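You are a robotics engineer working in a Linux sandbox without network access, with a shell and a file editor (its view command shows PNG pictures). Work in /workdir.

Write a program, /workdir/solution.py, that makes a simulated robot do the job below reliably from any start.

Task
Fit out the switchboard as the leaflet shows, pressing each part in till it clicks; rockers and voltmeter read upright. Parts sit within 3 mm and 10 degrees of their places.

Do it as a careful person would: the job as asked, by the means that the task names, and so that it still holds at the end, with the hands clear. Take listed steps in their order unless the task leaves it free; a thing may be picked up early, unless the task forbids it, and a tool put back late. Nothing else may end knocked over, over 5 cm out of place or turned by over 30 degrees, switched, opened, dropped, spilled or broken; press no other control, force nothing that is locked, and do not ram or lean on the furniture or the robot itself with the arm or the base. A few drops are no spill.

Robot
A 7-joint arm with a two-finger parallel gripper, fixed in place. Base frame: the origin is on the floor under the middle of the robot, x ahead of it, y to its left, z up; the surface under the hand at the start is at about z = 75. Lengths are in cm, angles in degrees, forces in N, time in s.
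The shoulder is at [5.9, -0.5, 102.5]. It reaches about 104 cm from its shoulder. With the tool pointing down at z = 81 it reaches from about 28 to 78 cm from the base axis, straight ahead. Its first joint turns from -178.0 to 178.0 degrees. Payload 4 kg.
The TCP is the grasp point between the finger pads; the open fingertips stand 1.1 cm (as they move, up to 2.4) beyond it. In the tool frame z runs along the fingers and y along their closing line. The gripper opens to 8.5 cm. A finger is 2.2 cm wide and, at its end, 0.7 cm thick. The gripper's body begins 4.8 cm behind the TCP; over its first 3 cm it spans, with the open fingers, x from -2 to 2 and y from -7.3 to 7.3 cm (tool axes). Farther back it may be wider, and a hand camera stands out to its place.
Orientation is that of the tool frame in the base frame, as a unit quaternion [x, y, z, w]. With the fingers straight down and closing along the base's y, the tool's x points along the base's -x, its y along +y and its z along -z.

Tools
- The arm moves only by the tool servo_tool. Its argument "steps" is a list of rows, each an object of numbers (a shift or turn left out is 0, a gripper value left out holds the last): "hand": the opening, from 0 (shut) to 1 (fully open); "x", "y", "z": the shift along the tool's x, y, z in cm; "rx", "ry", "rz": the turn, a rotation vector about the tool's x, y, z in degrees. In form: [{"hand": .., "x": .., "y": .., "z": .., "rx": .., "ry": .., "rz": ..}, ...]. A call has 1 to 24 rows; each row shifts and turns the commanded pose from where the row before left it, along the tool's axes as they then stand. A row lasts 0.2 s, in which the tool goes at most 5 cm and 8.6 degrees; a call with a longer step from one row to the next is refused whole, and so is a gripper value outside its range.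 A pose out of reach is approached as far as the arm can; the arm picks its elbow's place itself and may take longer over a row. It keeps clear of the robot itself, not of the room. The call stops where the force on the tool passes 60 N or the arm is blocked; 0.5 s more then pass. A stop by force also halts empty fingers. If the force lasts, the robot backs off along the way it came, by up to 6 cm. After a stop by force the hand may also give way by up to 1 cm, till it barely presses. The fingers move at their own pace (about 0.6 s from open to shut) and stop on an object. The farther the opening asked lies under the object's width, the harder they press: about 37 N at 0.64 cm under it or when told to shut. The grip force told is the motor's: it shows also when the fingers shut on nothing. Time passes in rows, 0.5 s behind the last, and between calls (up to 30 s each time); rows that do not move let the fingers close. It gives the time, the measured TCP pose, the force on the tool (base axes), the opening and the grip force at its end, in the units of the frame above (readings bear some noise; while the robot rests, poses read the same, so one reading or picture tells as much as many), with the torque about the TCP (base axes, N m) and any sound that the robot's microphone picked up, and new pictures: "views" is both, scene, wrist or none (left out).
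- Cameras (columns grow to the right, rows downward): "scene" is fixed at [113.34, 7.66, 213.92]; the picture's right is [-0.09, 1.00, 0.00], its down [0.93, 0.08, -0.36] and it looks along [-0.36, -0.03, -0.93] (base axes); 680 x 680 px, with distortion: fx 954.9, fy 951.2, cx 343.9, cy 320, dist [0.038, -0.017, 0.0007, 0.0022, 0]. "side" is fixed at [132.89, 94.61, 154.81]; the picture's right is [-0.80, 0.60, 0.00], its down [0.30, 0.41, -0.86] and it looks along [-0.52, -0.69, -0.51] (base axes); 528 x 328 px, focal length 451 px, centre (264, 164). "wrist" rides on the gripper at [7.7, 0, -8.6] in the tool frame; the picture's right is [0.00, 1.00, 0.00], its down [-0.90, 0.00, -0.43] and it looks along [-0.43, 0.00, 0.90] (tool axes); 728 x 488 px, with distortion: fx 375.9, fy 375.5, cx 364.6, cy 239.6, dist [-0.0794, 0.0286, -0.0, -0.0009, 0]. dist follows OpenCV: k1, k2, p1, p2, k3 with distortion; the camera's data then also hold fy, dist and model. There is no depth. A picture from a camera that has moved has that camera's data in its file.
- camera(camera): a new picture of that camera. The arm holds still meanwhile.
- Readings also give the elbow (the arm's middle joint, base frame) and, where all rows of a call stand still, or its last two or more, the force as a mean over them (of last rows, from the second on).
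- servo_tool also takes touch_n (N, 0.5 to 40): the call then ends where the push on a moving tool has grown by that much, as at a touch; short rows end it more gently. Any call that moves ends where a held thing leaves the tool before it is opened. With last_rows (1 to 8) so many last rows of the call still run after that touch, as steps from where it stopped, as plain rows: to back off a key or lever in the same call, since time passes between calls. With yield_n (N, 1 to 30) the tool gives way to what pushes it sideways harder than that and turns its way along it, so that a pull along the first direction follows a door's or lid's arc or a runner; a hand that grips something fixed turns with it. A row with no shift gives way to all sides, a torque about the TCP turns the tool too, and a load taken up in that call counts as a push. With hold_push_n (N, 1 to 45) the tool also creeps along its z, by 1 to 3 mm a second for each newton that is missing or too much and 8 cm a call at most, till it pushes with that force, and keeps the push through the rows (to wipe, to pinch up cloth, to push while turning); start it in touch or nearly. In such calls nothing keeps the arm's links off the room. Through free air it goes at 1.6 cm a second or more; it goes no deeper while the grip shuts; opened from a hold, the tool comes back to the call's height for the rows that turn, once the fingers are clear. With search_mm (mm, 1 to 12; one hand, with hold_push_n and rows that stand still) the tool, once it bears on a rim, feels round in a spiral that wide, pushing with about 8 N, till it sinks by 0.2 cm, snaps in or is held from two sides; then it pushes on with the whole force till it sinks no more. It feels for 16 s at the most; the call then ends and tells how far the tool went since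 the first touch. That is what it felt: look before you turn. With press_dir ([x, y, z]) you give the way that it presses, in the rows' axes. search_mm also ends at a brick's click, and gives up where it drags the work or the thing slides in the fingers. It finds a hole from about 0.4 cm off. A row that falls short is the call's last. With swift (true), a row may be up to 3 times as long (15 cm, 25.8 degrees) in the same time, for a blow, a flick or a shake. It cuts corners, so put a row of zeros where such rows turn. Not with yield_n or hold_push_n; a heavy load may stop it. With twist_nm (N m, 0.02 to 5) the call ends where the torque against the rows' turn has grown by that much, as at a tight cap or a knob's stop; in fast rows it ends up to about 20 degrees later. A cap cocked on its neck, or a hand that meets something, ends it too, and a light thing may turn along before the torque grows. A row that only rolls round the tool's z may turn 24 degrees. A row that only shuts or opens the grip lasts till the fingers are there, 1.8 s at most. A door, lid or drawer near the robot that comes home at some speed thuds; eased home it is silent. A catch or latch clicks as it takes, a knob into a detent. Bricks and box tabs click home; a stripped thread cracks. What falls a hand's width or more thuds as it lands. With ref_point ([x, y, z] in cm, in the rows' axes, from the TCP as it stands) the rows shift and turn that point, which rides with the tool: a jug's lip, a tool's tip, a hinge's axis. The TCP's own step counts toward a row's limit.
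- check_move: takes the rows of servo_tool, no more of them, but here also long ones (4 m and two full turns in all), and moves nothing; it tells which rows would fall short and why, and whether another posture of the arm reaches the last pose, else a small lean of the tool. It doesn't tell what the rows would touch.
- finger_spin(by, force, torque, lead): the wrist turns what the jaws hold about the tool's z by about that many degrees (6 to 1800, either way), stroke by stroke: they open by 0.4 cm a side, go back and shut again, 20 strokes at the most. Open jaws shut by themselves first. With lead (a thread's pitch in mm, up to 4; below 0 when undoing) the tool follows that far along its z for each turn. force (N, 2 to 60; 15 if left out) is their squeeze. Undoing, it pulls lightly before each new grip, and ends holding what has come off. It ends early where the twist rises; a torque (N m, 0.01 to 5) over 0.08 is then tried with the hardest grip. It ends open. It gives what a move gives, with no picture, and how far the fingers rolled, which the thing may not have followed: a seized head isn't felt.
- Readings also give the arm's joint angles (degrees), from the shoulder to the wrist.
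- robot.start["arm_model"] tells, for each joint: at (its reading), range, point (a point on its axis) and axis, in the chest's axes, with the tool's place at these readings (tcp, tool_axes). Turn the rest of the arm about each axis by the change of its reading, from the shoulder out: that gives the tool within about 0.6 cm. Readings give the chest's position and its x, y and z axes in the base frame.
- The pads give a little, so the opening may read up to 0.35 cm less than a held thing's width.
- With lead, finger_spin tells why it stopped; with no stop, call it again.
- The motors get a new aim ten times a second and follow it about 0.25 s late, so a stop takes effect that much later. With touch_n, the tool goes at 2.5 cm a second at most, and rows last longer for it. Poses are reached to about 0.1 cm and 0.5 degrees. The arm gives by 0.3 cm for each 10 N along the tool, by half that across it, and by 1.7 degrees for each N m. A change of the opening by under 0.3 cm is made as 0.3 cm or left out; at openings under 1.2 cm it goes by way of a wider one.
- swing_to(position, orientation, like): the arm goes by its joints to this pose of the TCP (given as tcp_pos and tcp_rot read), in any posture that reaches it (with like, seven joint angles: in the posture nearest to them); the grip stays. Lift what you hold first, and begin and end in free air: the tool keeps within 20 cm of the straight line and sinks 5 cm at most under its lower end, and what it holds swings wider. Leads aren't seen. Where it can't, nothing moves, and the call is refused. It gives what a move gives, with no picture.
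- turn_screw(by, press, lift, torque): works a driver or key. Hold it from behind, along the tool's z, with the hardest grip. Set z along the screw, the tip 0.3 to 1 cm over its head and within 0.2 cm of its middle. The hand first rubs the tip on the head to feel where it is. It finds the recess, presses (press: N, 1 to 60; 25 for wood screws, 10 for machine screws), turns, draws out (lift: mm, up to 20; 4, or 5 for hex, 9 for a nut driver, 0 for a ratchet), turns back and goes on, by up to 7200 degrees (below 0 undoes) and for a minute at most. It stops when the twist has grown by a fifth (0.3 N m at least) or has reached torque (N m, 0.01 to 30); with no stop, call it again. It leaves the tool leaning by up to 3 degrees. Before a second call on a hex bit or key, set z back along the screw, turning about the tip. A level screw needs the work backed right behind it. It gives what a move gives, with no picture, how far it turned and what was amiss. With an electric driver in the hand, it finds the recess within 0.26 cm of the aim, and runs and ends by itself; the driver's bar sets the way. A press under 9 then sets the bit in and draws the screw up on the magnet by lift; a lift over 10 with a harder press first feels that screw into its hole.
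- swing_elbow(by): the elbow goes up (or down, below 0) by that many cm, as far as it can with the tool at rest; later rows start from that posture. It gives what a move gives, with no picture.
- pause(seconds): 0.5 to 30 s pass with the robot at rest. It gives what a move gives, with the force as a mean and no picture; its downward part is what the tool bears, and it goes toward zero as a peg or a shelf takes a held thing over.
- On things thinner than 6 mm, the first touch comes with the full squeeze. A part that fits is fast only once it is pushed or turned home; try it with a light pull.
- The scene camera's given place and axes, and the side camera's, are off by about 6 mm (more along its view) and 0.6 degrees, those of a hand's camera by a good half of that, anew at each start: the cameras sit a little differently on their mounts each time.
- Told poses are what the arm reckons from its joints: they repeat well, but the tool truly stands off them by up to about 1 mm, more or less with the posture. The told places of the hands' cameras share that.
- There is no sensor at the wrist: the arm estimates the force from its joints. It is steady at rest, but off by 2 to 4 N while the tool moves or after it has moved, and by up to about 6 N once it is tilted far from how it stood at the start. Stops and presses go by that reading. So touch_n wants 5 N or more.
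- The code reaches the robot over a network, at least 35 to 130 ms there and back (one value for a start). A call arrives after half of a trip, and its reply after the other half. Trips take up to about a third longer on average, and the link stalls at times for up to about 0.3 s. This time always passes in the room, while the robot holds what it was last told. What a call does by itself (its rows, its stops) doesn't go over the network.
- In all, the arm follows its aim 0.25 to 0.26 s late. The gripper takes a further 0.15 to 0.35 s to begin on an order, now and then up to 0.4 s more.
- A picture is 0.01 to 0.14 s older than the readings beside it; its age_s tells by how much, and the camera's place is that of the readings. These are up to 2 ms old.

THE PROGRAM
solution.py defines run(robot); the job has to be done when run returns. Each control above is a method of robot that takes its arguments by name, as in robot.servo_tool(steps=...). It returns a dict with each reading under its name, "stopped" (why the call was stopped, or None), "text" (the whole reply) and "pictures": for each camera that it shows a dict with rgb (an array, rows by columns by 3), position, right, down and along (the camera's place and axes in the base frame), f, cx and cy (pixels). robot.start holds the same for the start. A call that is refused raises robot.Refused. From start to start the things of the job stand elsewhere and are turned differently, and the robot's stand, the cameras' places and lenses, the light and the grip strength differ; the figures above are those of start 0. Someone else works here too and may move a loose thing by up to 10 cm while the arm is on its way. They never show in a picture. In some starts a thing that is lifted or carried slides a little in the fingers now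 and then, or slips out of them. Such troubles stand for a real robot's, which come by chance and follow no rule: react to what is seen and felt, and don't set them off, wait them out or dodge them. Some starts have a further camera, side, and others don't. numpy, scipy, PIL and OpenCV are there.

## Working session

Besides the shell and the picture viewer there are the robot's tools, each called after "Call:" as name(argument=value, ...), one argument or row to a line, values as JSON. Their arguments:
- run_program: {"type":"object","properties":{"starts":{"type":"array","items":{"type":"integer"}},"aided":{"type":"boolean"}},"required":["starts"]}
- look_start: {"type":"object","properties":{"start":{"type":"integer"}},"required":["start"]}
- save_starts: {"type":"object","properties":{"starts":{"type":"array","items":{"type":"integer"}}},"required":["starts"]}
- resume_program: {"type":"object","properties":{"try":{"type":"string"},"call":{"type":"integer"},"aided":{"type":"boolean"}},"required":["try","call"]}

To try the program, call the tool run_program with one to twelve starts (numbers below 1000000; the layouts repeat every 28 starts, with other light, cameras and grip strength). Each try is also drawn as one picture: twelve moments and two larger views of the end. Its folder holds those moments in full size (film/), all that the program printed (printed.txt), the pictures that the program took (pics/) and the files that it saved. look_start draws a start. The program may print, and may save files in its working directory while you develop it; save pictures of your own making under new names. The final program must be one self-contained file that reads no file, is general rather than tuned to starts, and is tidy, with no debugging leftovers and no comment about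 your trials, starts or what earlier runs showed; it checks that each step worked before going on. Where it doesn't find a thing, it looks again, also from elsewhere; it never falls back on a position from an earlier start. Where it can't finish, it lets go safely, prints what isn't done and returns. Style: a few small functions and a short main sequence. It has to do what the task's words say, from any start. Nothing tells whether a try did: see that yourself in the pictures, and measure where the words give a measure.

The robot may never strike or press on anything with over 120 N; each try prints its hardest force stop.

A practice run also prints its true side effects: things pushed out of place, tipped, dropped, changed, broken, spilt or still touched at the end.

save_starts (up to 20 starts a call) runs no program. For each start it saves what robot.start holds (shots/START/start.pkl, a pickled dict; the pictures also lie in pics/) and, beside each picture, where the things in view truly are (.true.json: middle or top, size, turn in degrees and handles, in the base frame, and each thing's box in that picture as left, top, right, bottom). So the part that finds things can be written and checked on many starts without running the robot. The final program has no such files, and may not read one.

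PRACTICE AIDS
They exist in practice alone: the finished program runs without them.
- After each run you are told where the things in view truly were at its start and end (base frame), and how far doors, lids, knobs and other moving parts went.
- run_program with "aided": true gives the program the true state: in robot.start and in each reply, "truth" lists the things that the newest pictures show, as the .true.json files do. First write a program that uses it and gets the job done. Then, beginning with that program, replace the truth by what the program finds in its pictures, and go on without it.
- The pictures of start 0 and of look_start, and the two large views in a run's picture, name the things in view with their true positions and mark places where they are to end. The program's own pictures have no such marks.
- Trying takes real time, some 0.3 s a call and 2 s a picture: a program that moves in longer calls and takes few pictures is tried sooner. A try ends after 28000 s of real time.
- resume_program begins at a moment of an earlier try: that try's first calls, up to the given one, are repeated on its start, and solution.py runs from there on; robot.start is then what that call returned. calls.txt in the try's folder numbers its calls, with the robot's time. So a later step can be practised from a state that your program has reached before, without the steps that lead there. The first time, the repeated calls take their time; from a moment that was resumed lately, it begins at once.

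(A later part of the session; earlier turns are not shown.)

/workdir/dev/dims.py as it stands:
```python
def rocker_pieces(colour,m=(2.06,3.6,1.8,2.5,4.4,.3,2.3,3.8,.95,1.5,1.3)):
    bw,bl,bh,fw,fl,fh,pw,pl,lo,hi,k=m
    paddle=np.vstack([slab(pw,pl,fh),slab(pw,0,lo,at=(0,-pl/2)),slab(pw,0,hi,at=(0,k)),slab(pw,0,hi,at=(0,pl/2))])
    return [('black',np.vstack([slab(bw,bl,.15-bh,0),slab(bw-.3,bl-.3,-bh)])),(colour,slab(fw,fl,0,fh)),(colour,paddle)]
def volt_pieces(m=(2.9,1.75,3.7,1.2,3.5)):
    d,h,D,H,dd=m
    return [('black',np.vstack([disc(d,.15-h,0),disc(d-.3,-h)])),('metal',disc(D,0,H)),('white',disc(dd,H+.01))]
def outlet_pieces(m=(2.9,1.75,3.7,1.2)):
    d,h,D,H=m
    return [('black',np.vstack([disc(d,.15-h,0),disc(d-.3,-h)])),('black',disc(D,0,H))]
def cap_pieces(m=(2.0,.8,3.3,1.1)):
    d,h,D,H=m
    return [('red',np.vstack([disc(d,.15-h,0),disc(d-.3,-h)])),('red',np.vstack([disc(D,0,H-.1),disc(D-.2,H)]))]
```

```bash
cd /workdir; cat src/e_body.py src/f_bench.py src/g_plan.py
```

```text
# ---------------------------------------------------------------- the robot's body

SHOULDER = np.array([6.0, 0.0, 102.5])
UPPER_ARM, FOREARM, HAND, LONGEST = 42.08, 31.43, 30.95, 72.3
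HAND_CAMERA = pose([7.7, 0, -8.6], turn(Y, -25.5))    # in the tool frame, looking along its z
FLIP = np.diag([-1.0, -1, 1])


def azimuth(point):
    return heading(point - SHOULDER)


def stretch(T):
    """The distance from shoulder to wrist."""
    return norm(T[..., :3, 3] - HAND * T[..., :3, 2] - SHOULDER, axis=-1)


def joints(T, slack=0):
    """The joint angles, elbow up, for a pose of the tool; None if it is beyond the arm."""
    wrist, length = T[:3, 3] - HAND * T[:3, 2] - SHOULDER, stretch(T)
    if not 24 < length < LONGEST:
        return None
    elbow = math.acos((length ** 2 - UPPER_ARM ** 2 - FOREARM ** 2) / (2 * UPPER_ARM * FOREARM))
    lift = math.acos(wrist[2] / length) - math.atan2(FOREARM * math.sin(elbow), UPPER_ARM + FOREARM * math.cos(elbow))
    M = (turn(Z, heading(wrist)) @ turn(Y, math.degrees(lift + elbow))).T @ T[:3, :3] @ FLIP
    q = np.array([heading(wrist), math.degrees(lift), 0, math.degrees(elbow),
                  -heading(M[:, 2]), angle(M[:, 2], Z), -heading([-M[2, 0], M[2, 1]])])
    return q if (abs(q[4:] - [0, 65, 0]) < np.array([130, 46, 164]) + slack).all() else None


def tool_pose(q):
    upper, fore = turn(Z, q[0]) @ turn(Y, q[1]), turn(Z, q[0]) @ turn(Y, q[1] + q[3])
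    R = fore @ turn(Z, -q[4]) @ turn(Y, q[5]) @ turn(Z, -q[6]) @ FLIP
    return pose(SHOULDER + UPPER_ARM * upper[:, 2] + FOREARM * fore[:, 2] + HAND * R[:, 2], R)


def pointing_down(yaw, tilt):
    """The tool's axes with its camera toward `yaw` and raised by `tilt`."""
    return turn(Z, yaw) @ turn(Y, -tilt) @ np.diag([1.0, -1, -1])


def fingertip(gap):
    """How far the fingers end beyond the TCP."""
    return math.sqrt(5.75 ** 2 - (gap / 2 - 0.57) ** 2) - 3.3


def finger_links(gap):
    """Each link of the two fingers: its half width along the tool's x, and its outline in y and z."""
    y, z = gap / 2, fingertip(gap)
    crank = math.radians(39 - 5.4 * gap)
    knuckle = (3.76 + 3.17 * math.cos(crank), -8.35 + 3.17 * math.sin(crank))
    links = [(1.1, [(y, z), (y + 0.7, z), (y + 0.7, z - 3.75), (y, z - 3.75)]),
             (0.7, [(y + 0.7, z - 0.6), (y + 1.2, z - 1), (y + 1.5, z - 3.2), (y + 0.7, z - 3.2)]),
             (1.35, [(y + 0.7, z - 3), (y + 1.6, z - 3.1), (y + 3.1, z - 4.8), (y + 3, z - 5.6), (y + 0.2, z - 5), (y + 0.2, z - 3.8)]),
             (1.95, [(y + 0.2, z - 4), (y + 1.3, z - 4), (2, -8), (0.7, -7.6)]),
             (0.9, [(y + 3.15, z - 5), knuckle, (3, -9), (y + 1.5, z - 5)])]
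    return [(half, np.array(line) * [side, 1]) for half, line in links for side in (-1, 1)]


@lru_cache(maxsize=None)
def hand_points(gap):
    """Points on the fingers, palm, wrist and camera, in the tool frame."""
    points = [disc(7.6, -7.8, -10, -12, -14)[::3], disc(9.6, -16, -20, -25, -30, -36)[::3],
              apply(HAND_CAMERA, face((-2.4, -2.4, -3), (2.4, 2.4, 0))[::6])]
    for half, line in finger_links(gap):
        spacing = 0.45 if line[:, 1].max() > -1.5 else 1.4
        for a, b in zip(line, np.roll(line, -1, 0)):
            edge = np.linspace(a, b, math.ceil(norm(b - a) / spacing), endpoint=False)
            points += [np.c_[np.full(len(edge), x), edge] for x in (-half, 0, half)]
    return np.vstack(points)


def forearm_points(q):
    upper, fore = turn(Z, q[0]) @ turn(Y, q[1]), turn(Z, q[0]) @ turn(Y, q[1] + q[3])
    return apply(pose(SHOULDER + UPPER_ARM * upper[:, 2], fore), FOREARM_SKIN)


FOREARM_SKIN = disc(11, 0, 8, 16, 24, 32)[::4]


# ---------------------------------------------------------------- what is known of the bench

def block(T, corners):
    """The box, or cylinder, round some corners: its frame's inverse, half sizes and rounding."""
    low, high = corners.min(0), corners.max(0)
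    return inv(T @ pose((low + high) / 2)), (high - low) / 2, (high - low)[0] / 2 * (len(corners) > 24)


class Room:
    """Blocks on the table that the hand has to keep off."""

    def __init__(self, blocks, floor=TABLE):
        self.frames, self.halves, self.roundings = (np.array(column) for column in zip(*blocks))
        self.floor = floor

    def clearance(self, points, limit=2.0):
        """The least distance from the points to any block or the floor, up to a limit; below 0 inside."""
        least = min(limit, points[:, 2].min() - self.floor)
        if least < 0:
            return least
        outside = abs(self.frames[:, :3, :3] @ points.T + self.frames[:, :3, 3:]) - self.halves[..., None]
        which, point = np.nonzero(outside.max(1) < least)
        rounding, (x, y, z) = self.roundings[which], outside[which, :, point].T
        x, y = x + rounding, y + rounding
        side = np.hypot(np.maximum(x, 0), np.maximum(y, 0)) + np.minimum(np.maximum(x, y), 0) - rounding
        return (np.hypot(np.maximum(side, 0), np.maximum(z, 0)) + np.minimum(np.maximum(side, z), 0)).min(initial=least)

    def hides(self, eye, points):
        """Whether a block stands between the eye and each point."""
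        hidden = np.zeros(points.shape[:-1], bool)
        for frame, half in zip(self.frames, self.halves):
            start = apply(frame, eye)
            way = apply(frame, points) - start + 1e-9
            a, b = (-half - start) / way, (half - start) / way
            hidden |= np.minimum(a, b).max(-1).clip(0) < np.maximum(a, b).min(-1).clip(None, 1)
        return hidden


@dataclass
class Bench:
    parts: list
    case: np.ndarray = None
    leaflet: np.ndarray = None
    holder: np.ndarray = None
    boards: list = field(default_factory=list)
    spots: list = field(default_factory=list)    # free places on the mat, each with its radius

    def seat(self, part, spin=0):
        return self.case @ pose(part.seat, turn(Z, spin))

    def floor(self, points, margin):
        """The height of what lies under each point, with the boards and the case grown by a margin."""
        heights = np.full(len(points), TABLE)
        for T, size in self.boards + [(self.case, np.array([25, 21]))]:
            heights[(abs(apply(inv(T), points)[:, :2]) < size / 2 + margin).all(1)] = T[2, 3]
        return heights

    def unrest(self, corners):
        """A penalty for a body that would float, or sink into the mat or a board."""
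        floating = (corners[:, 2] - self.floor(corners, 0.8)).min()
        sunk = (np.minimum(self.floor(corners, -0.8), BOARD_TOP) - corners[:, 2]).max()
        return 0.4 * np.clip(max(floating, sunk) - 0.3, 0, 0.6)

    def in_holder(self, point):
        return self.holder is not None and (abs(apply(inv(self.holder), point)[:2]) < [11, 1.8]).all()

    def others(self, part):
        return [other for other in self.parts if other is not part and other.where is not None]

    def leaflet_blocks(self):
        face_on = self.leaflet @ pose(axes=LEAFLET_LEAN)
        return [block(face_on, slab(44.5, 32, -3, 0.8, at=(0, 14.85))), block(self.leaflet, slab(44.5, 11, 0, 24, at=(0, 17.5)))]

    def unexplained(self, view, points, on_case):
        """Whether the view of each point is free of the leaflet, the seated parts and, unless on it, the case."""
        blocks = self.leaflet_blocks() + [block(self.case, slab(25, 21, 0, -4))] * (not on_case)
        blocks += [block(part.where, 1.1 * corners) for part in self.parts if part.seated for _, corners in part.pieces]
        return ~Room(blocks).hides(view.eye, points)

    def room(self, without=None, floor=TABLE):
        blocks = self.leaflet_blocks() + [block(self.case, slab(25.1, 21.1, 0, -9))]
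        blocks += [block(self.case, slab(0.5, 3.3, 0, 0.75, at=(x, BREAKER_ROW))) for x in (-11.05, 11.05)]
        blocks += [block(T, slab(*(size + 1), 0, -5)) for T, size in self.boards]
        if self.holder is not None:
            blocks.append(block(self.holder, slab(23, 4.8, 0, -5)))
        blocks += [block(other.where, corners) for other in self.others(without) for _, corners in other.pieces]
        return Room(blocks, floor)


# ---------------------------------------------------------------- planning

HOVER = 3.0    # how far from its end a careful approach begins
Holds = namedtuple("Holds", "poses widths merits firm")    # each pose is the tool's in the part's frame
Move = namedtuple("Move", "hold width opening goal final")


@lru_cache(maxsize=None)
def holds(kind):
    """All the ways in which the fingers can sit on a part."""
    rows = []
    for grip in one_of(kind).grips:
        middle = grip.zone.mean(0)
        for y, tilt in itertools.product((grip.axis, -grip.axis), np.arange(0, 360, 7.5)):
            z = turn(y, tilt) @ (X if y[2] else -Z)
            R = np.column_stack([np.cross(y, z), y, z])
            across, _, along = ((grip.zone - middle) @ R).T
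            for bite, aside in itertools.product((0.05, 0.3, 0.55, 0.8, 1.1), (0, -0.5, 0.5)):
                share = np.mean((abs(across - aside) < 1.1) & (along < bite))
                if share > 0.4:
                    hold = pose(middle + R @ [aside, 0, bite - fingertip(grip.width)], R)
                    rows.append((hold, grip.width, share - 0.3 * abs(aside) - 0.04 * norm(middle[:2]), grip.firm))
    return Holds(*map(np.array, zip(*rows)))


def tilt_of(tools):
    return np.degrees(np.arccos(np.clip(-tools[..., 2, 2], -1, 1)))


def strain(tools):
    """A penalty for poses near or beyond the end of the arm's reach."""
    length = np.maximum(stretch(tools), stretch(pose(HOVER * Z) @ tools))
    return np.where(length < LONGEST, 0.04 * np.maximum(length - 68, 0), np.inf)


def raised(tool, by):
    """The tool lifted, as nearly straight up as the pads can slide."""
    return shifted(tool, by * unit(Z - tool[2, 1] * tool[:3, 1]))


def awkwardness(room, tool, width, opening):
    """A penalty for gripping or letting go at this pose; infinite if it can't be done."""
    q, above = joints(tool), raised(tool, HOVER)
    if q is None or joints(above) is None:
        return math.inf
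    shut, apart = hand_points(round(width, 1)), hand_points(round(opening, 1))
    points = [apply(tool, shut), apply(tool, apart), apply(raised(tool, 1.2), apart), apply(above, apart), forearm_points(q)]
    clear = room.clearance(np.vstack(points), 0.7)
    return 1.2 * (0.7 - clear) + (abs(q[4]) + abs(q[6])) / 1500 if clear > 0.12 else math.inf


def approach(room, tool, width):
    """The penalty for taking a part at this pose, and the opening to come down with."""
    roomy = awkwardness(room, tool, width, width + 1.5)
    if roomy < 0.45 or joints(tool) is None:
        return roomy, width + 1.5
    return min((roomy, width + 1.5), (awkwardness(room, tool, width, width + 0.8) + 0.3, width + 0.8))


def best_first(merits, penalty, patience=2500):
    """Indices by falling merit less penalty; a penalty is worked out only when it matters."""
    order = np.argsort(-merits, axis=None)[:np.isfinite(merits).sum()]
    judged, tried = [], 0
    for index in zip(*np.unravel_index(order, merits.shape)):
        while judged and judged[0][0] <= -merits[index]:
            yield heapq.heappop(judged)[1]
        cost = penalty(*index)
        if cost < math.inf:
            heapq.heappush(judged, (cost - merits[index], index))
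        tried += 1
        if tried > patience * merits.shape[-1]:
            break
    yield from (index for _, index in sorted(judged))


def pickings(room, part, where):
    """The merit of each hold where the part now is, and a function for its penalty and opening."""
    options = holds(part.kind)
    tools = where @ options.poses
    merits = options.merits - strain(tools) - 0.004 * tilt_of(tools) - np.where(tilt_of(tools) < 62, 0, np.inf)
    return merits, lru_cache(maxsize=None)(lambda i: approach(room, tools[i], options.widths[i]))


def move_to_seat(bench, room, part, where):
    """The best way to take the part and press it in with the same hold, if there is one."""
    options, (merits, picking) = holds(part.kind), pickings(room, part, where)
    seats = np.array([bench.seat(part, spin) for spin in part.spins])
    tools = seats @ options.poses[:, None]
    usable = options.firm[:, None] & (tilt_of(tools) < (65 if part.kind == "breaker" else 38))
    merits = np.where(usable, merits[:, None] - strain(tools) - 0.01 * tilt_of(tools), -np.inf)

    def penalty(i, k):
        width = options.widths[i]
        return picking(i)[0] + (picking(i)[0] < math.inf and awkwardness(room, tools[i, k], width, width + 0.8))

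    for i, k in best_first(merits, penalty):
        return Move(options.poses[i], options.widths[i], picking(i)[1], seats[k], True)
    return None


def resting_places(bench, room, part, hold, width, up):
    """Poses on the mat, handiest first, where the held part can be let go with `up` pointing up."""
    attitude = pose(axes=facing(up).T) @ pose(-part.middle)
    attitude[2, 3] -= apply(attitude, part.corners)[:, 2].min()
    needed = 3.5 + norm(part.corners - part.middle, axis=1).max()
    spots = [spot for spot, free in bench.spots if free > min(needed, 13.5)
             and all(norm(other.centre - spot) > needed + 3 for other in bench.others(part))]
    if not spots:
        return
    goals = np.array([[pose(spot, turn(Z, yaw)) @ attitude for yaw in range(0, 360, 15)] for spot in spots])
    merits = -strain(goals @ hold) - 0.02 * np.arange(len(spots))[:, None] - 0.006 * abs(stretch(goals @ hold) - 54)
    for index in best_first(merits, lambda *index: awkwardness(room, goals[index] @ hold, width, width + 1.2)):
        yield goals[index]


def move_to_mat(bench, room, part, where, ups, next_move):
    """The best way to set the part on the mat with one of `ups` pointing up, so that `next_move` is possible."""
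    options, (merits, picking), ups = holds(part.kind), pickings(room, part, where), np.array(ups)
    level = abs(options.poses[:, :3, 1] @ ups.T)
    tilts = np.degrees(np.arccos(np.clip(-options.poses[:, :3, 2] @ ups.T, -1, 1)))
    merits = np.where((level < 0.2) & (tilts < 72), merits[:, None] - level - 0.006 * tilts, -np.inf)

    def penalty(i, k):
        lowest = (apply(options.poses[i], hand_points(round(options.widths[i], 1))) @ ups[k]).min()
        clear = lowest - (part.corners @ ups[k]).min()
        return picking(i)[0] + max(0, 0.8 - clear) if clear > 0.25 else math.inf

    for i, k in itertools.islice(best_first(merits, penalty), 6):
        hold, width = options.poses[i], options.widths[i]
        for goal in itertools.islice(resting_places(bench, room, part, hold, width, ups[k]), 0, 40, 5):
            if next_move(goal):
                return Move(hold, width, picking(i)[1], goal, False)
    return None


def plan(bench, part):
    """The next move: into the seat; else upright onto the mat; else onto the mat on its side."""
    room = bench.room(part)

    def seat_it(where):
        return move_to_seat(bench, room, part, where)

    def stand_it(where):
        return move_to_mat(bench, room, part, where, [Z], seat_it)

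    return ((part.readable and seat_it(part.where)) or stand_it(part.where)
            or (part.lying and move_to_mat(bench, room, part, part.where, part.lying, stand_it)))


def viewpoint(room, target, distance, yaw=0):
    """A free pose of the tool with its camera over the target, looking down as nearly as the arm allows."""
    for tilt, swing in itertools.product((25, 33, 41, 49, 57, 12, 0), (0, 30, -30, 60, -60)):
        camera = pose(target, pointing_down(azimuth(target) + yaw + swing, tilt)) @ pose(axes=HAND_CAMERA[:3, :3])
        tool = camera @ pose([-0.13 * distance, 0, -distance]) @ inv(HAND_CAMERA)
        q = joints(tool)
        if q is not None and stretch(tool) < LONGEST - 1 and room.clearance(body_points(q, 8.5)) > 1.5:
            return tool
    return None


def body_points(q, gap, load=()):
    return np.vstack([apply(tool_pose(q), np.vstack([hand_points(round(gap, 1)), *load])), forearm_points(q)])


def lifted(tool, height):
    """The tool at no less than this height, drawn in as far as the arm's reach needs."""
    tool = shifted(tool, max(height - tool[2, 3], 0) * Z)
    while stretch(tool) > LONGEST - 0.01:
        tool = shifted(tool, -0.3 * turn(Z, azimuth(tool[:3, 3])) @ X)
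    return tool


def route(room, start, end, gap, load):
    """Poses that lead from start to end: up, across by the joints, and down, no higher than needed."""
    for rise in (0, 2, 4, 7, 11, 16, 22, 30):
        height = min(start[2, 3], end[2, 3]) + rise
        qs = [joints(lifted(tool, height), slack=8) for tool in (start, end)]
        if qs[0] is None or qs[1] is None:
            continue
        across = np.linspace(*qs, 2 + int(abs(qs[1] - qs[0]).max() / 3))
        if all(room.clearance(body_points(q, gap, load)) > 1 for q in across):
            return [tool_pose(q) for q in across] + [end]
    return None
```

```bash
cd /workdir; cat src/h_arm.py src/i_job.py; cat dev/tl.py dev/t2.py dev/t3.py
```

```text
# ---------------------------------------------------------------- moving and looking

class Setback(Exception):
    """A step did not work out."""


def stops_along(start, path, step):
    """Poses along a path, evenly spaced and no farther apart than one row may go."""
    poses, lengths = [start, *path], [0]
    for a, b in zip(poses, poses[1:]):
        way = inv(a) @ b
        lengths.append(lengths[-1] + max(norm(way[:3, 3]) / step, norm(rotation_vector(way[:3, :3])) / 7.5, 1e-6))
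    for length in np.linspace(0, lengths[-1], 1 + math.ceil(lengths[-1]))[1:]:
        k = min(np.searchsorted(lengths, length), len(path))
        way, share = inv(poses[k - 1]) @ poses[k], (length - lengths[k - 1]) / (lengths[k] - lengths[k - 1])
        yield poses[k - 1] @ pose(share * way[:3, 3], turn(rotation_vector(way[:3, :3]), share))


def row(a, b):
    way = inv(a) @ b
    return dict(zip(("x", "y", "z", "rx", "ry", "rz"), map(float, [*way[:3, 3], *rotation_vector(way[:3, :3])])))


class Arm:
    """The robot, its latest readings and how its two cameras truly sit."""

    def __init__(self, robot):
        self.robot, self.reply = robot, robot.start
        self.mounts = {"wrist": np.eye(4), "scene": np.eye(4)}
        self.load = []    # the corners of what is held, in the tool frame
        self.clicked = False

    @property
    def tool(self):
        return pose(self.reply["tcp_pos"], Rotation.from_quat(self.reply["tcp_rot"]).as_matrix())

    @property
    def gap(self):
        return float(np.clip(self.reply["finger_gap"], 0, 8.5))

    def servo(self, steps, **options):
        self.reply = self.robot.servo_tool(steps=steps, **options)
        self.clicked |= "snap" in self.reply["text"]

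    def grip(self, gap):
        self.servo([{"hand": float(np.clip(gap / 8.5, 0, 1))}])

    def follow(self, path, step=4.2, **options):
        """Go through the poses; False if the arm was stopped on the way."""
        stops = list(stops_along(self.tool, path, step))
        for first in range(0, len(stops), 24):
            leg = stops[first:first + 24]
            self.servo([row(a, b) for a, b in zip([self.tool] + leg, leg)], **options)
            if self.reply["stopped"]:
                return False
        return True

    def swing(self, end):
        self.reply = self.robot.swing_to(position=end[:3, 3].tolist(), like=joints(end).tolist(),
                                         orientation=Rotation.from_matrix(end[:3, :3]).as_quat().tolist())

    def go(self, bench, end, held=None):
        """Travel to a pose, well above the parts and round the leaflet."""
        path = route(bench.room(held, floor=PANEL + 0.5), self.tool, end, self.gap, self.load)
        if path is None:
            raise Setback("no free way")
        if not self.follow(path):
            raise Setback(f"stopped on the way: {self.reply['stopped']}")

    def feel_to(self, end, force=7):
        """Go gently to a pose, or till something bears; returns how far short of it the tool is."""
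        for _ in range(4):
            before = self.tool
            arrived = self.follow([end], step=0.5, touch_n=force)
            short = norm(self.tool[:3, 3] - end[:3, 3])
            if arrived or self.clicked or short < 0.3 or norm(self.tool[:3, 3] - before[:3, 3]) < 0.3:
                break
        return short

    def press(self, force, search):
        down = self.tool[:3, :3].T @ -Z
        self.servo([{}] * 5, hold_push_n=force, search_mm=search, press_dir=down.tolist())

    def view(self, camera="wrist"):
        view = View(self.robot.camera(camera=camera)["pictures"][camera], self.mounts[camera])
        hide_robot(view, camera, self.tool, self.gap, np.array(self.reply["elbow"]))
        return view


def hide_robot(view, camera, tool, gap, elbow):
    """Mark the parts of a picture that the robot itself fills."""
    if camera == "wrist":
        view.free[round(0.9 * len(view.free)):] = 0
        for half, line in finger_links(gap):
            view.cover(view.free, apply(tool, [(x, y, z) for x in (-half, half) for y, z in line]), 0, 4)
        return
    cube, wrist = slab(11, 11, -5.5, 5.5), tool[:3, 3] - HAND * tool[:3, 2]
    view.cover(view.free, apply(tool, hand_points(8.5)), 0, 12)
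    for a, b in ((SHOULDER, elbow), (elbow, wrist)):
        view.cover(view.free, np.vstack([a + cube, b + cube]), 0, 12)


# ---------------------------------------------------------------- the job

def across(point):
    """The level direction at right angles to the arm's reach toward a point."""
    return turn(Z, azimuth(point)) @ Y


def look(arm, bench, targets, distance, yaws=(0, 0, 0, 0)):
    """Hand-camera pictures from above each of the targets."""
    views = []
    if arm.gap < 8:
        arm.grip(8.5)
    for target, yaw in zip(targets, yaws):
        tool = viewpoint(bench.room(), target, distance, yaw)
        if tool is None:
            raise Setback("no free viewpoint")
        arm.go(bench, tool)
        views.append(arm.view())
    return views


def look_over(arm, bench, centre, distance):
    """Two pictures of a spot from either side of it, the nearer side first."""
    sides = [centre + side * 0.22 * distance * across(centre) for side in (-1, 1)]
    return look(arm, bench, sorted(sides, key=lambda p: norm(p - arm.tool[:3, 3])), distance)


def parking(bearing):
    """A pose high up and near the base, out of the scene camera's way."""
    return pose(SHOULDER + turn(Z, bearing) @ [30, 0, 13], pointing_down(bearing, 15))


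def survey_bench(arm, bench):
    """Find the case and the leaflet in the scene picture, from a parked arm."""
    arm.follow([lifted(arm.tool, 113)])
    bearing = azimuth(arm.tool[:3, 3])
    for aside in (0, 35, -35):
        tool = parking(bearing + aside)
        arm.swing(tool)
        scene = arm.view("scene")
        case = find_case(scene)
        leaflet = find_leaflet(scene, case.pose) if case.score > 0.45 else Fit(0, None)
        if leaflet.score > 0.45:
            bench.case, bench.leaflet = case.pose, leaflet.pose
            return scene
    raise Setback("the case or the leaflet was not found")


def measure_bench(arm, bench, scene):
    """Measure the case and the hand camera's offset from four sides, and square the scene camera with them."""
    centre = bench.case[:3, 3] - 3 * turn(Z, azimuth(bench.case[:3, 3])) @ X
    views = look(arm, bench, [centre + side * across(centre) for side in (0, -7, 7, 0)], 25, (50, 0, 0, -50))
    rough = best_fit(views, CASE, [shifted(bench.case, offset) for offset in face((-1.5, -1.5, 0), (1.5, 1.5, 0))[::6]],
                     ON_TABLE, (24, 16, 10, 6, 3))
    case, arm.mounts["wrist"] = calibrate(views, rough.pose)
    if support(views, CASE, case) < 0.5:
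        raise Setback("the case could not be measured")
    correction = case @ inv(bench.case)
    bench.case, bench.leaflet, scene.camera = case, correction @ bench.leaflet, correction @ scene.camera
    arm.mounts["scene"] = inv(scene.told) @ scene.camera
    bench.boards = list(find_boards(scene, case))
    bench.holder, bench.spots = find_holder(scene, bench.boards), find_spots(scene, case)


def sweep(arm, bench, centre, wanted=None):
    """Take stock of what lies within 20 cm of a spot."""
    centre = np.array([*centre[:2], BOARD_TOP + 1.5])
    views = look_over(arm, bench, centre, 32)
    seen = update_parts(bench, views, centre, 44, wanted)
    return seen if wanted is None or wanted in seen else update_parts(bench, views, centre, 44, wanted, on_case=True)


def look_closely(arm, bench, part):
    """Pictures that fix the part's pose, taken over where it is thought to be; None if it is not there."""
    for _ in range(3):
        centre = part.centre
        if part.kind == "cover":
            views = look(arm, bench, apply(part.where, [(-9, 0, 0), (0, -4, 3), (0, 4, 3), (9, 0, 0)]), 23)
        else:
            views = look_over(arm, bench, centre, 19.5)
        if part not in update_parts(bench, views, centre, 22, part, on_case=centre[2] > PANEL - 0.5):
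            return None
        if norm(part.centre - centre) < 3:
            read_way_up(views, part)
            return views
    return None


def leads(arm, bench, part):
    """Spots at which to search for a part, the likeliest first."""
    if part.where is not None:
        yield part.centre
    arm.go(bench, parking(azimuth(bench.case[:3, 3])))
    scene = arm.view("scene")
    fits = [fit for on_case, size in ((False, 120), (True, 32))
            for fit in sightings(bench, [scene], part, bench.case[:3, 3], size, on_case)]
    for fit in sorted(fits, key=lambda fit: -fit.score)[:3]:
        if all(norm(other.centre - fit.pose[:3, 3]) > 2.5 for other in bench.others(part)):
            yield fit.pose[:3, 3]
    for bearing, radius in itertools.product((0, -27, 27, -54, 54), (52, 74)):
        yield SHOULDER + turn(Z, azimuth(bench.case[:3, 3]) + bearing) @ X * radius


def locate(arm, bench, part):
    """Fresh close pictures of the part, wherever it has got to."""
    views = part.where is not None and look_closely(arm, bench, part)
    for spot in () if views else leads(arm, bench, part):
        if viewpoint(bench.room(), np.array([*spot[:2], BOARD_TOP]), 32) is not None:
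            views = part in sweep(arm, bench, spot, part) and look_closely(arm, bench, part)
        if views:
            break
    if not views:
        raise Setback("it was not found")
    return views


def pick(arm, bench, part, move, views):
    """Take the part as planned and lift it."""
    arm.grip(move.opening)
    arm.go(bench, raised(part.where @ move.hold, HOVER), held=part)
    last = arm.view()
    if support([last], part.head if bench.in_holder(part.centre) else part.pieces, part.where, 5) < 0.2:
        raise Setback("it has moved")
    tool = part.where @ move.hold
    arm.follow([raised(tool, HOVER - 0.5)])
    if arm.feel_to(tool) > 0.4:
        raise Setback("the fingers met something")
    arm.grip(0)
    if abs(arm.gap - move.width) > 0.5:
        raise Setback(f"the grip is {arm.gap:.1f} cm wide")
    arm.load = [apply(inv(move.hold), part.corners)]
    arm.follow([shifted(arm.tool, HOVER * Z)], step=1.5)
    check_grip(arm, part, move)


def check_grip(arm, part, move):
    if arm.gap < move.width - 0.5:
        part.where, arm.load = arm.tool @ inv(move.hold), []
        part.where[2, 3] = bench_floor(part)
        raise Setback("it slipped out")


def bench_floor(part):
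    return BOARD_TOP + 1.5


def carry(arm, bench, part, move):
    """Bring the part over its goal; returns how it then sits in the fingers."""
    try:
        arm.go(bench, shifted(move.goal @ move.hold, HOVER * Z), held=part)
    finally:
        check_grip(arm, part, move)
    return hold_in_picture(arm.view(), arm.tool, part, move.hold)


def hold_in_picture(view, tool, part, hold):
    """The hold as planned, unless the picture shows that the part has slid or turned between the pads."""
    expected = tool @ inv(hold)
    freedom = np.zeros((6, 3))
    freedom[:3, :2], freedom[3:, 2] = tool[:3, [0, 2]], tool[:3, 1]
    guesses = [shifted(tool @ pose([0, 0, 1.5], turn(Y, tilt)) @ pose([0, 0, -1.5]) @ inv(hold), -slide * Z)
               for tilt in (0, -15, 15) for slide in (0, 0.5, 1)]
    fit = best_fit([view], part.pieces, guesses, freedom, (12, 8, 5, 3))
    d = inv(expected) @ fit.pose
    print("   in hand", round(support([view], part.pieces, expected, 5), 2), round(fit.score, 2), (fit.pose - expected)[:3, 3].round(2), rotation_vector(d[:3, :3]).round())
    return hold


def let_go(arm, part, where, opening):
    arm.grip(opening)
    arm.load, part.where = [], where
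    arm.follow([raised(arm.tool, HOVER)], step=1.5)


def set_down(arm, bench, part, move):
    hold = carry(arm, bench, part, move)
    if arm.feel_to(move.goal @ hold) > 0.8:
        raise Setback("something is in the way on the mat")
    let_go(arm, part, arm.tool @ inv(hold), move.width + 1.2)


def press_in(arm, bench, part, move):
    """Feel the part into its seat and push till it clicks."""
    hold = carry(arm, bench, part, move)
    home, arm.clicked = move.goal @ hold, False
    for search in (3, 5, 7):
        arm.follow([shifted(home, (HOVER - 0.5) * Z)])
        arm.feel_to(home)
        if not arm.clicked:
            arm.press(25, search)
        check_grip(arm, part, move)
        if arm.clicked:
            let_go(arm, part, move.goal, move.width + 0.8)
            part.seated = True
            return
        arm.follow([shifted(arm.tool, (home[2, 3] + HOVER - arm.tool[2, 3]) * Z)], step=1)
    raise Setback("it did not click")


def recover(arm, bench, part):
    """After a setback, end with empty fingers in free air."""
    if arm.load:
        pass
    else:
        if arm.gap < 1:
            arm.grip(2)
        arm.follow([lifted(arm.tool, PANEL + 7)], step=1.5)


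def install(arm, bench, part):
    for _ in range(10):
        try:
            views = locate(arm, bench, part)
            move = plan(bench, part)
            if not move:
                raise Setback("there is no way to take it")
            pick(arm, bench, part, move, views)
            (press_in if move.final else set_down)(arm, bench, part, move)
        except Setback as setback:
            print(f"{part.name}: {setback}")
            recover(arm, bench, part)
            if arm.load:
                return False
        if part.seated:
            return True
    return False


def run(robot):
    arm, bench = Arm(robot), Bench(leaflet_parts())
    try:
        measure_bench(arm, bench, survey_bench(arm, bench))
        for board, _ in bench.boards:
            sweep(arm, bench, board[:3, 3])
        for part in bench.parts:
            if not install(arm, bench, part):
                break
        arm.follow([lifted(arm.tool, PANEL + 16)])
    except (Setback, robot.Refused) as setback:
        print(setback)
    left = [part.name for part in bench.parts if not part.seated]
    print("Not fitted: " + ", ".join(left) if left else "All parts are fitted.")
import os; os.environ['OMP_NUM_THREADS']=os.environ['OPENBLAS_NUM_THREADS']='1'
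import sys,glob; sys.path.insert(0,'/workdir')
from geo import pics,truth,load; from mont import mont
import pickle,time
for f in sorted(glob.glob('/workdir/src/*.py')): exec(compile(open(f).read(),f,'exec'))
np.set_printoptions(precision=2,suppress=True,linewidth=170)
def draw(view,pieces,T,centre=None,size=(130,120),k=2.5,img=None):
    c=view.project(T[:3,3] if centre is None else centre); src=view.rgb if img is None else np.dstack([img]*3)
    im=cv2.getRectSubPix(np.clip(src*230,0,255).astype(np.uint8),size,tuple(map(float,c)))[...,::-1]
    im=cv2.resize(im,None,fx=k,fy=k,interpolation=cv2.INTER_CUBIC)
    for paint,P,u,n in outline(view,pieces,T):
        for q in (u-c+(np.array(size)-1)/2+.5)*k-.5: cv2.circle(im,tuple(int(round(z*4)) for z in q),3,(255,0,255),-1,cv2.LINE_AA,2)
    return im

cv2.setNumThreads(1)
exec(open('/workdir/dev/tl.py').read())
import os
TN={'voltmeter':'round voltmeter','outlet':'black power outlet','cap':'red outlet cap','cover':'clear breaker cover'}
def scene_bench(s):
    v=View(load(f'shots/{s}/pics/000_scene')); d=pickle.load(open(f'shots/{s}/start.pkl','rb')); a=Arm(type('R',(),{'start':d})); hide_robot(v,'scene',a.tool,8.5,np.array(d['elbow'])); T={t['name']:t for t in truth(s)}
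    sc,C=find_case(v); c=T['switchboard case']; Ct=pose([*c['centre'][:2],79],turn(Z,c['yaw'])); v.camera=Ct@inv(C)@v.told
    b=Bench(leaflet_parts(),Ct,find_leaflet(v,Ct).pose,None,list(find_boards(v,Ct))); b.holder=find_holder(v,b.boards); b.spots=find_spots(v,Ct)
    return v,b,T
if __name__=='__main__':
  for s in sorted(int(d) for d in os.listdir('shots'))[int(sys.argv[1])::int(sys.argv[2])]:
    t0=time.time(); v,b,T=scene_bench(s)
    seen=update_parts(b,[v],b.parts,b.case[:3,3],110,0.35)
    out=[]
    for p in b.parts:
        ts=[t for t in truth(s) if t['name']==TN.get(p.name,p.name)]
        if p.where is None: out.append(p.name+':none'+('' if ts else '(hidden)'))
        elif ts:
            d=min(norm((p.centre-t['centre'])[:2]) for t in ts)
            if d>1.5: out.append(f'{p.name}:{d:.1f}')
    h=norm(b.holder[:2,3]-T['blue breaker']['centre'][:2])
    l=T.get('switchboard leaflet'); le=apply(inv(b.leaflet),l['centre'])[:2]-[0,9.45] if l else np.zeros(2)
    if out or h>.8 or norm(le)>.7: print(s,'holder %.1f'%h,le,len(b.spots),out,flush=True)
exec(open('/workdir/dev/tl.py').read())
def hv(p,mount):
    v=View(p,mount); hide_robot(v,'wrist',p['tool'],p['gap'],None); return v
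exec('def setup'+open('dev/fitdims.py').read().split('def setup')[1].split('if __name__')[0])
TN={'voltmeter':'round voltmeter','outlet':'black power outlet','cap':'red outlet cap','cover':'clear breaker cover'}
def mkbench(s):
    P,V,C,m,c=setup(s); sv=View(load(f'shots/{s}/pics/000_scene')); d=pickle.load(open(f'shots/{s}/start.pkl','rb')); a=Arm(type('R',(),{'start':d})); hide_robot(sv,'scene',a.tool,8.5,np.array(d['elbow'])); _,Cs=find_case(sv); sv.camera=C@inv(Cs)@sv.told
    b=Bench(leaflet_parts(),C,find_leaflet(sv,C)[1],None,list(find_boards(sv,C))); b.holder=find_holder(sv,b.boards); b.spots=find_spots(sv,C)
    return P,m,sv,b
def err(part,TR):
    ts=[t for t in TR if t['name']==TN.get(part.name,part.name)]
    if part.where is None: return 'none'
    if not ts: return 'no truth'
    t=min(ts,key=lambda t:norm(part.centre-t['centre'])); return f"{norm(part.centre-t['centre']):.2f}/{angle(part.where[:3,2],Z)-t['tilt']:.0f}"
if __name__=='__main__':
  for s in (5,6,11,13,24,27):
    P,m,sv,b=mkbench(s); t0=time.time()
    for tag in ('survey','survey2'):
        ps=[p for p in P if p['tag']==tag]; vs=[hv(p,m) for p in ps]
        c=min((T[:3,3] for T,_ in b.boards),key=lambda c:norm(c-vs[0].eye))
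        update_parts(b,vs,c,40)
    TR=ps[0]['truth']+truth(s)
    print(s,'survey',[err(p,TR) for p in b.parts],round(time.time()-t0))
    out=[]
    for part in b.parts[:8]+[b.parts[8],b.parts[-1]]:
        n=TN.get(part.name,part.name); tag={'breaker':'breakers','cover':'cover'}.get(part.kind,n)
        ps=[p for p in P if p['tag']==tag]
        if tag=='cover': ps=[p for p in P if p['tag']=='survey2']+ps
        vs=[hv(p,m) for p in ps]; TR=ps[0]['truth']+truth(s); c=np.array([t for t in TR if t['name']==n][0]['centre'])
        near=[p for p in b.parts if p.where is None or norm(p.centre-c)<22 and (p.kind!='cover' or part is p)]
        seen=update_parts(b,vs,c,20,part); read_way_up(vs,part) if part in seen else None
        out.append(err(part,TR)+('' if part in seen else '!')+'r'*part.readable)
        bad=[(p.name,err(p,TR)) for p in seen if float(err(p,TR).split('/')[0].replace('no truth','0'))>.45]
        if bad: print('   at',n,bad)
    print('  close',out,round(time.time()-t0))
    pickle.dump([(p.where,p.readable) for p in b.parts],open(f'/tmp/where{s}.pkl','wb'))
```

```bash
cd /workdir; ls /tmp/where*; ls runs; cat geo.py mont.py; cat dev/fitdims.py | head -20; cat shots/0/pics/000_scene.true.json | head -c 2500
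```

```text
/tmp/where11.pkl
/tmp/where13.pkl
/tmp/where24.pkl
/tmp/where27.pkl
/tmp/where5.pkl
/tmp/where6.pkl
003_start0
004_start0
005_start4
006_start11
006_start13
006_start24
006_start27
006_start5
006_start6
import numpy as np, cv2, json, pickle
def proj(p,P):
    P=np.asarray(P,float); d=P-np.asarray(p['position'])
    z=d@np.asarray(p['along']); x=d@np.asarray(p['right'])/z; y=d@np.asarray(p['down'])/z
    k1,k2,p1,p2,k3=p.get('dist',[0]*5)
    r=x*x+y*y; g=1+k1*r+k2*r*r+k3*r**3
    xd=x*g+2*p1*x*y+p2*(r+2*x*x); yd=y*g+p1*(r+2*y*y)+2*p2*x*y
    return np.stack([p['f']*xd+p['cx'],p.get('fy',p['f'])*yd+p['cy']],-1)
def ortho(p,c,ex,ey,w,h,s):
    u,v=np.meshgrid((np.arange(int(w*s))+.5)/s-w/2,(np.arange(int(h*s))+.5)/s-h/2)
    P=np.asarray(c)+u[...,None]*np.asarray(ex)+v[...,None]*np.asarray(ey)
    q=proj(p,P).astype(np.float32)
    return cv2.remap(p['rgb'],q[...,0],q[...,1],cv2.INTER_CUBIC)
def load(path):
    p=json.load(open(path+'.json')); p['rgb']=cv2.imread(path+'.png')[...,::-1].copy()
    for k in ('position','right','down','along'): p[k]=np.array(p[k],float)
    return p
def truth(s):
    T={}
    for c in ['scene','wrist','side']:
        try:
            for t in json.load(open(f'/workdir/shots/{s}/pics/000_{c}.true.json'))['things']: T[(t['name'],tuple(t['centre']))]=t
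        except Exception: pass
    return list(T.values())
def pics(path):
    P=pickle.load(open(path,'rb'))
    for p in P:
        if p['rgb'].ndim<3: p['rgb']=cv2.imdecode(p['rgb'],1)
    return P
import sys, cv2, numpy as np
def mont(ims, cols):
    h=max(i.shape[0] for i in ims); w=max(i.shape[1] for i in ims)
    rows=(len(ims)+cols-1)//cols
    o=np.zeros((rows*h,cols*w,3),np.uint8)
    for k,i in enumerate(ims):
        if i.ndim==2: i=cv2.cvtColor(i,cv2.COLOR_GRAY2BGR)
        o[k//cols*h:k//cols*h+i.shape[0],k%cols*w:k%cols*w+i.shape[1]]=i
    return o
exec(open('/workdir/dev/tl.py').read()); exec(open('/workdir/dev/dims.py').read())
from scipy.optimize import minimize
def tipz(gap): return -3.3+math.sqrt(5.75**2-(gap/2-.57)**2)
def prisms(gap):
    h,tip=gap/2,tipz(gap)
    knuckle=(3.06+3.17*math.cos(math.radians(46*(1-gap/8.5)-7)),-8.35+3.17*math.sin(math.radians(46*(1-gap/8.5)-7)))
    return [(1.1,[(h,tip),(h+.7,tip),(h+.7,tip-3.75),(h,tip-3.75)]),
     (.7,[(h+.7,tip-.6),(h+1.2,tip-1),(h+1.5,tip-3.2),(h+.7,tip-3.2)]),
     (1.35,[(h+.7,tip-3),(h+1.6,tip-3.1),(h+3.1,tip-4.8),(h+3,tip-5.6),(h+.2,tip-5),(h+.2,tip-3.8)]),
     (1.95,[(h+.2,tip-4),(h+1.3,tip-4),(2,-8),(.7,-7.6)]),
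     (.9,[(h+3.15,tip-5),(knuckle[0]+.7,knuckle[1]),(3,-9),(h+1.5,tip-5)])]
def hv(p,mount):
    v=View(p,mount); v.free[440:]=0
    for w,poly in prisms(p['gap']):
        for s in (-1,1): v.cover(v.free,apply(p['tool'],[(x,s*y,z) for x in (-w,w) for y,z in poly]),0,4)
    return v
CASE=[('light',np.vstack([disc(2,0,at=(a*11.5,b*9.5)) for a in (-1,1) for b in (-1,1)]))]
CASE+=[('dark',disc(2.96,.001,at=(x,6.8))) for x in (-5,5)]
for k in range(-2,3): CASE+=[('dark',slab(2.12,3.67,.001,at=(4.4*k,.4))),('dark',slab(.76,2.06,.001,at=(4.4*k,-6.4)))]
def calibrate(views,T,mount=np.eye(4)):
{"time_s": 0.0, "things": [{"name": "switchboard case", "centre": [63.0, 2.5, 77.3], "size": [25.0, 21.0, 4.7], "yaw": -7.0, "tilt": 0, "foot_top_z": [75.0, 79.7], "box": [249, 241, 418, 424]}, {"name": "round voltmeter", "centre": [61.1, -27.0, 77.4], "size": [3.7, 3.7, 3.0], "yaw": -101.0, "tilt": 0, "foot_top_z": [75.9, 78.8], "box": [132, 289, 157, 315]}, {"name": "black power outlet", "centre": [59.6, -34.7, 77.4], "size": [3.7, 3.7, 3.0], "yaw": -148.0, "tilt": 0, "foot_top_z": [75.9, 78.8], "box": [84, 276, 109, 302]}, {"name": "red outlet cap", "centre": [69.7, -18.0, 76.8], "size": [3.3, 3.3, 1.9], "yaw": -98.0, "tilt": 0, "foot_top_z": [75.9, 77.8], "box": [185, 350, 208, 373]}, {"name": "green rocker", "centre": [52.4, -24.8, 77.1], "size": [2.5, 4.4, 3.3], "yaw": -107.0, "tilt": 82, "foot_top_z": [75.7, 78.6], "box": [153, 239, 183, 271]}, {"name": "white rocker", "centre": [50.9, -30.2, 77.1], "size": [2.5, 4.4, 3.3], "yaw": 79.0, "tilt": 82, "foot_top_z": [75.7, 78.6], "box": [124, 227, 150, 258]}, {"name": "blue rocker", "centre": [51.7, -13.9, 76.8], "size": [2.5, 4.4, 3.3], "yaw": 110.0, "tilt": 49, "foot_top_z": [74.7, 78.8], "box": [224, 241, 253, 272]}, {"name": "red rocker",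 "centre": [61.9, -19.2, 77.1], "size": [2.5, 4.4, 3.3], "yaw": -153.0, "tilt": 82, "foot_top_z": [75.7, 78.6], "box": [181, 298, 212, 329]}, {"name": "yellow rocker", "centre": [47.4, -35.1, 77.1], "size": [2.5, 4.4, 3.3], "yaw": 88.0, "tilt": 82, "foot_top_z": [75.7, 78.6], "box": [98, 205, 122, 237]}, {"name": "orange breaker", "centre": [57.3, 34.8, 77.5], "size": [0.7, 2.0, 3.3], "yaw": 90.0, "tilt": 0, "foot_top_z": [75.9, 79.2], "box": [547, 301, 554, 317]}, {"name": "orange breaker", "centre": [57.3, 26.0, 77.5], "size": [0.7, 2.0, 3.3], "yaw": 90.0, "tilt": 0, "foot_top_z": [75.9, 79.2], "box": [489, 296, 496, 313]}, {"name": "red breaker", "centre": [57.3, 21.6, 77.5], "size": [0.7, 2.0, 3.3], "yaw": 90.0, "tilt": 0, "foot_top_z": [75.9, 79.2], "box": [461, 295, 467, 312]}, {"name": "red breaker", "centre": [57.3, 39.2, 77.5], "size": [0.7, 2.0, 3.3], "yaw": 90.0, "tilt": 0, "foot_top_z": [75.9, 79.2], "box": [576, 303, 584, 320]}, {"name": "blue breaker", "centre": [57.3, 30.4, 77.5], "size": [0.7, 2.0, 3.3], "yaw": 90.0, "tilt": 0, "foot_top_z": [75.9, 79.2], "box": [518, 299, 525, 316]}, {"name": "clear breaker cover", "centre": [48.8, 30.4, 77.3], "size": [23.3, 3.8, 2.8], "yaw": 90.0, "tilt": 0, "foot_top_z": [75.9, 78.7], "box": [445, 239, 599, 279]}
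```

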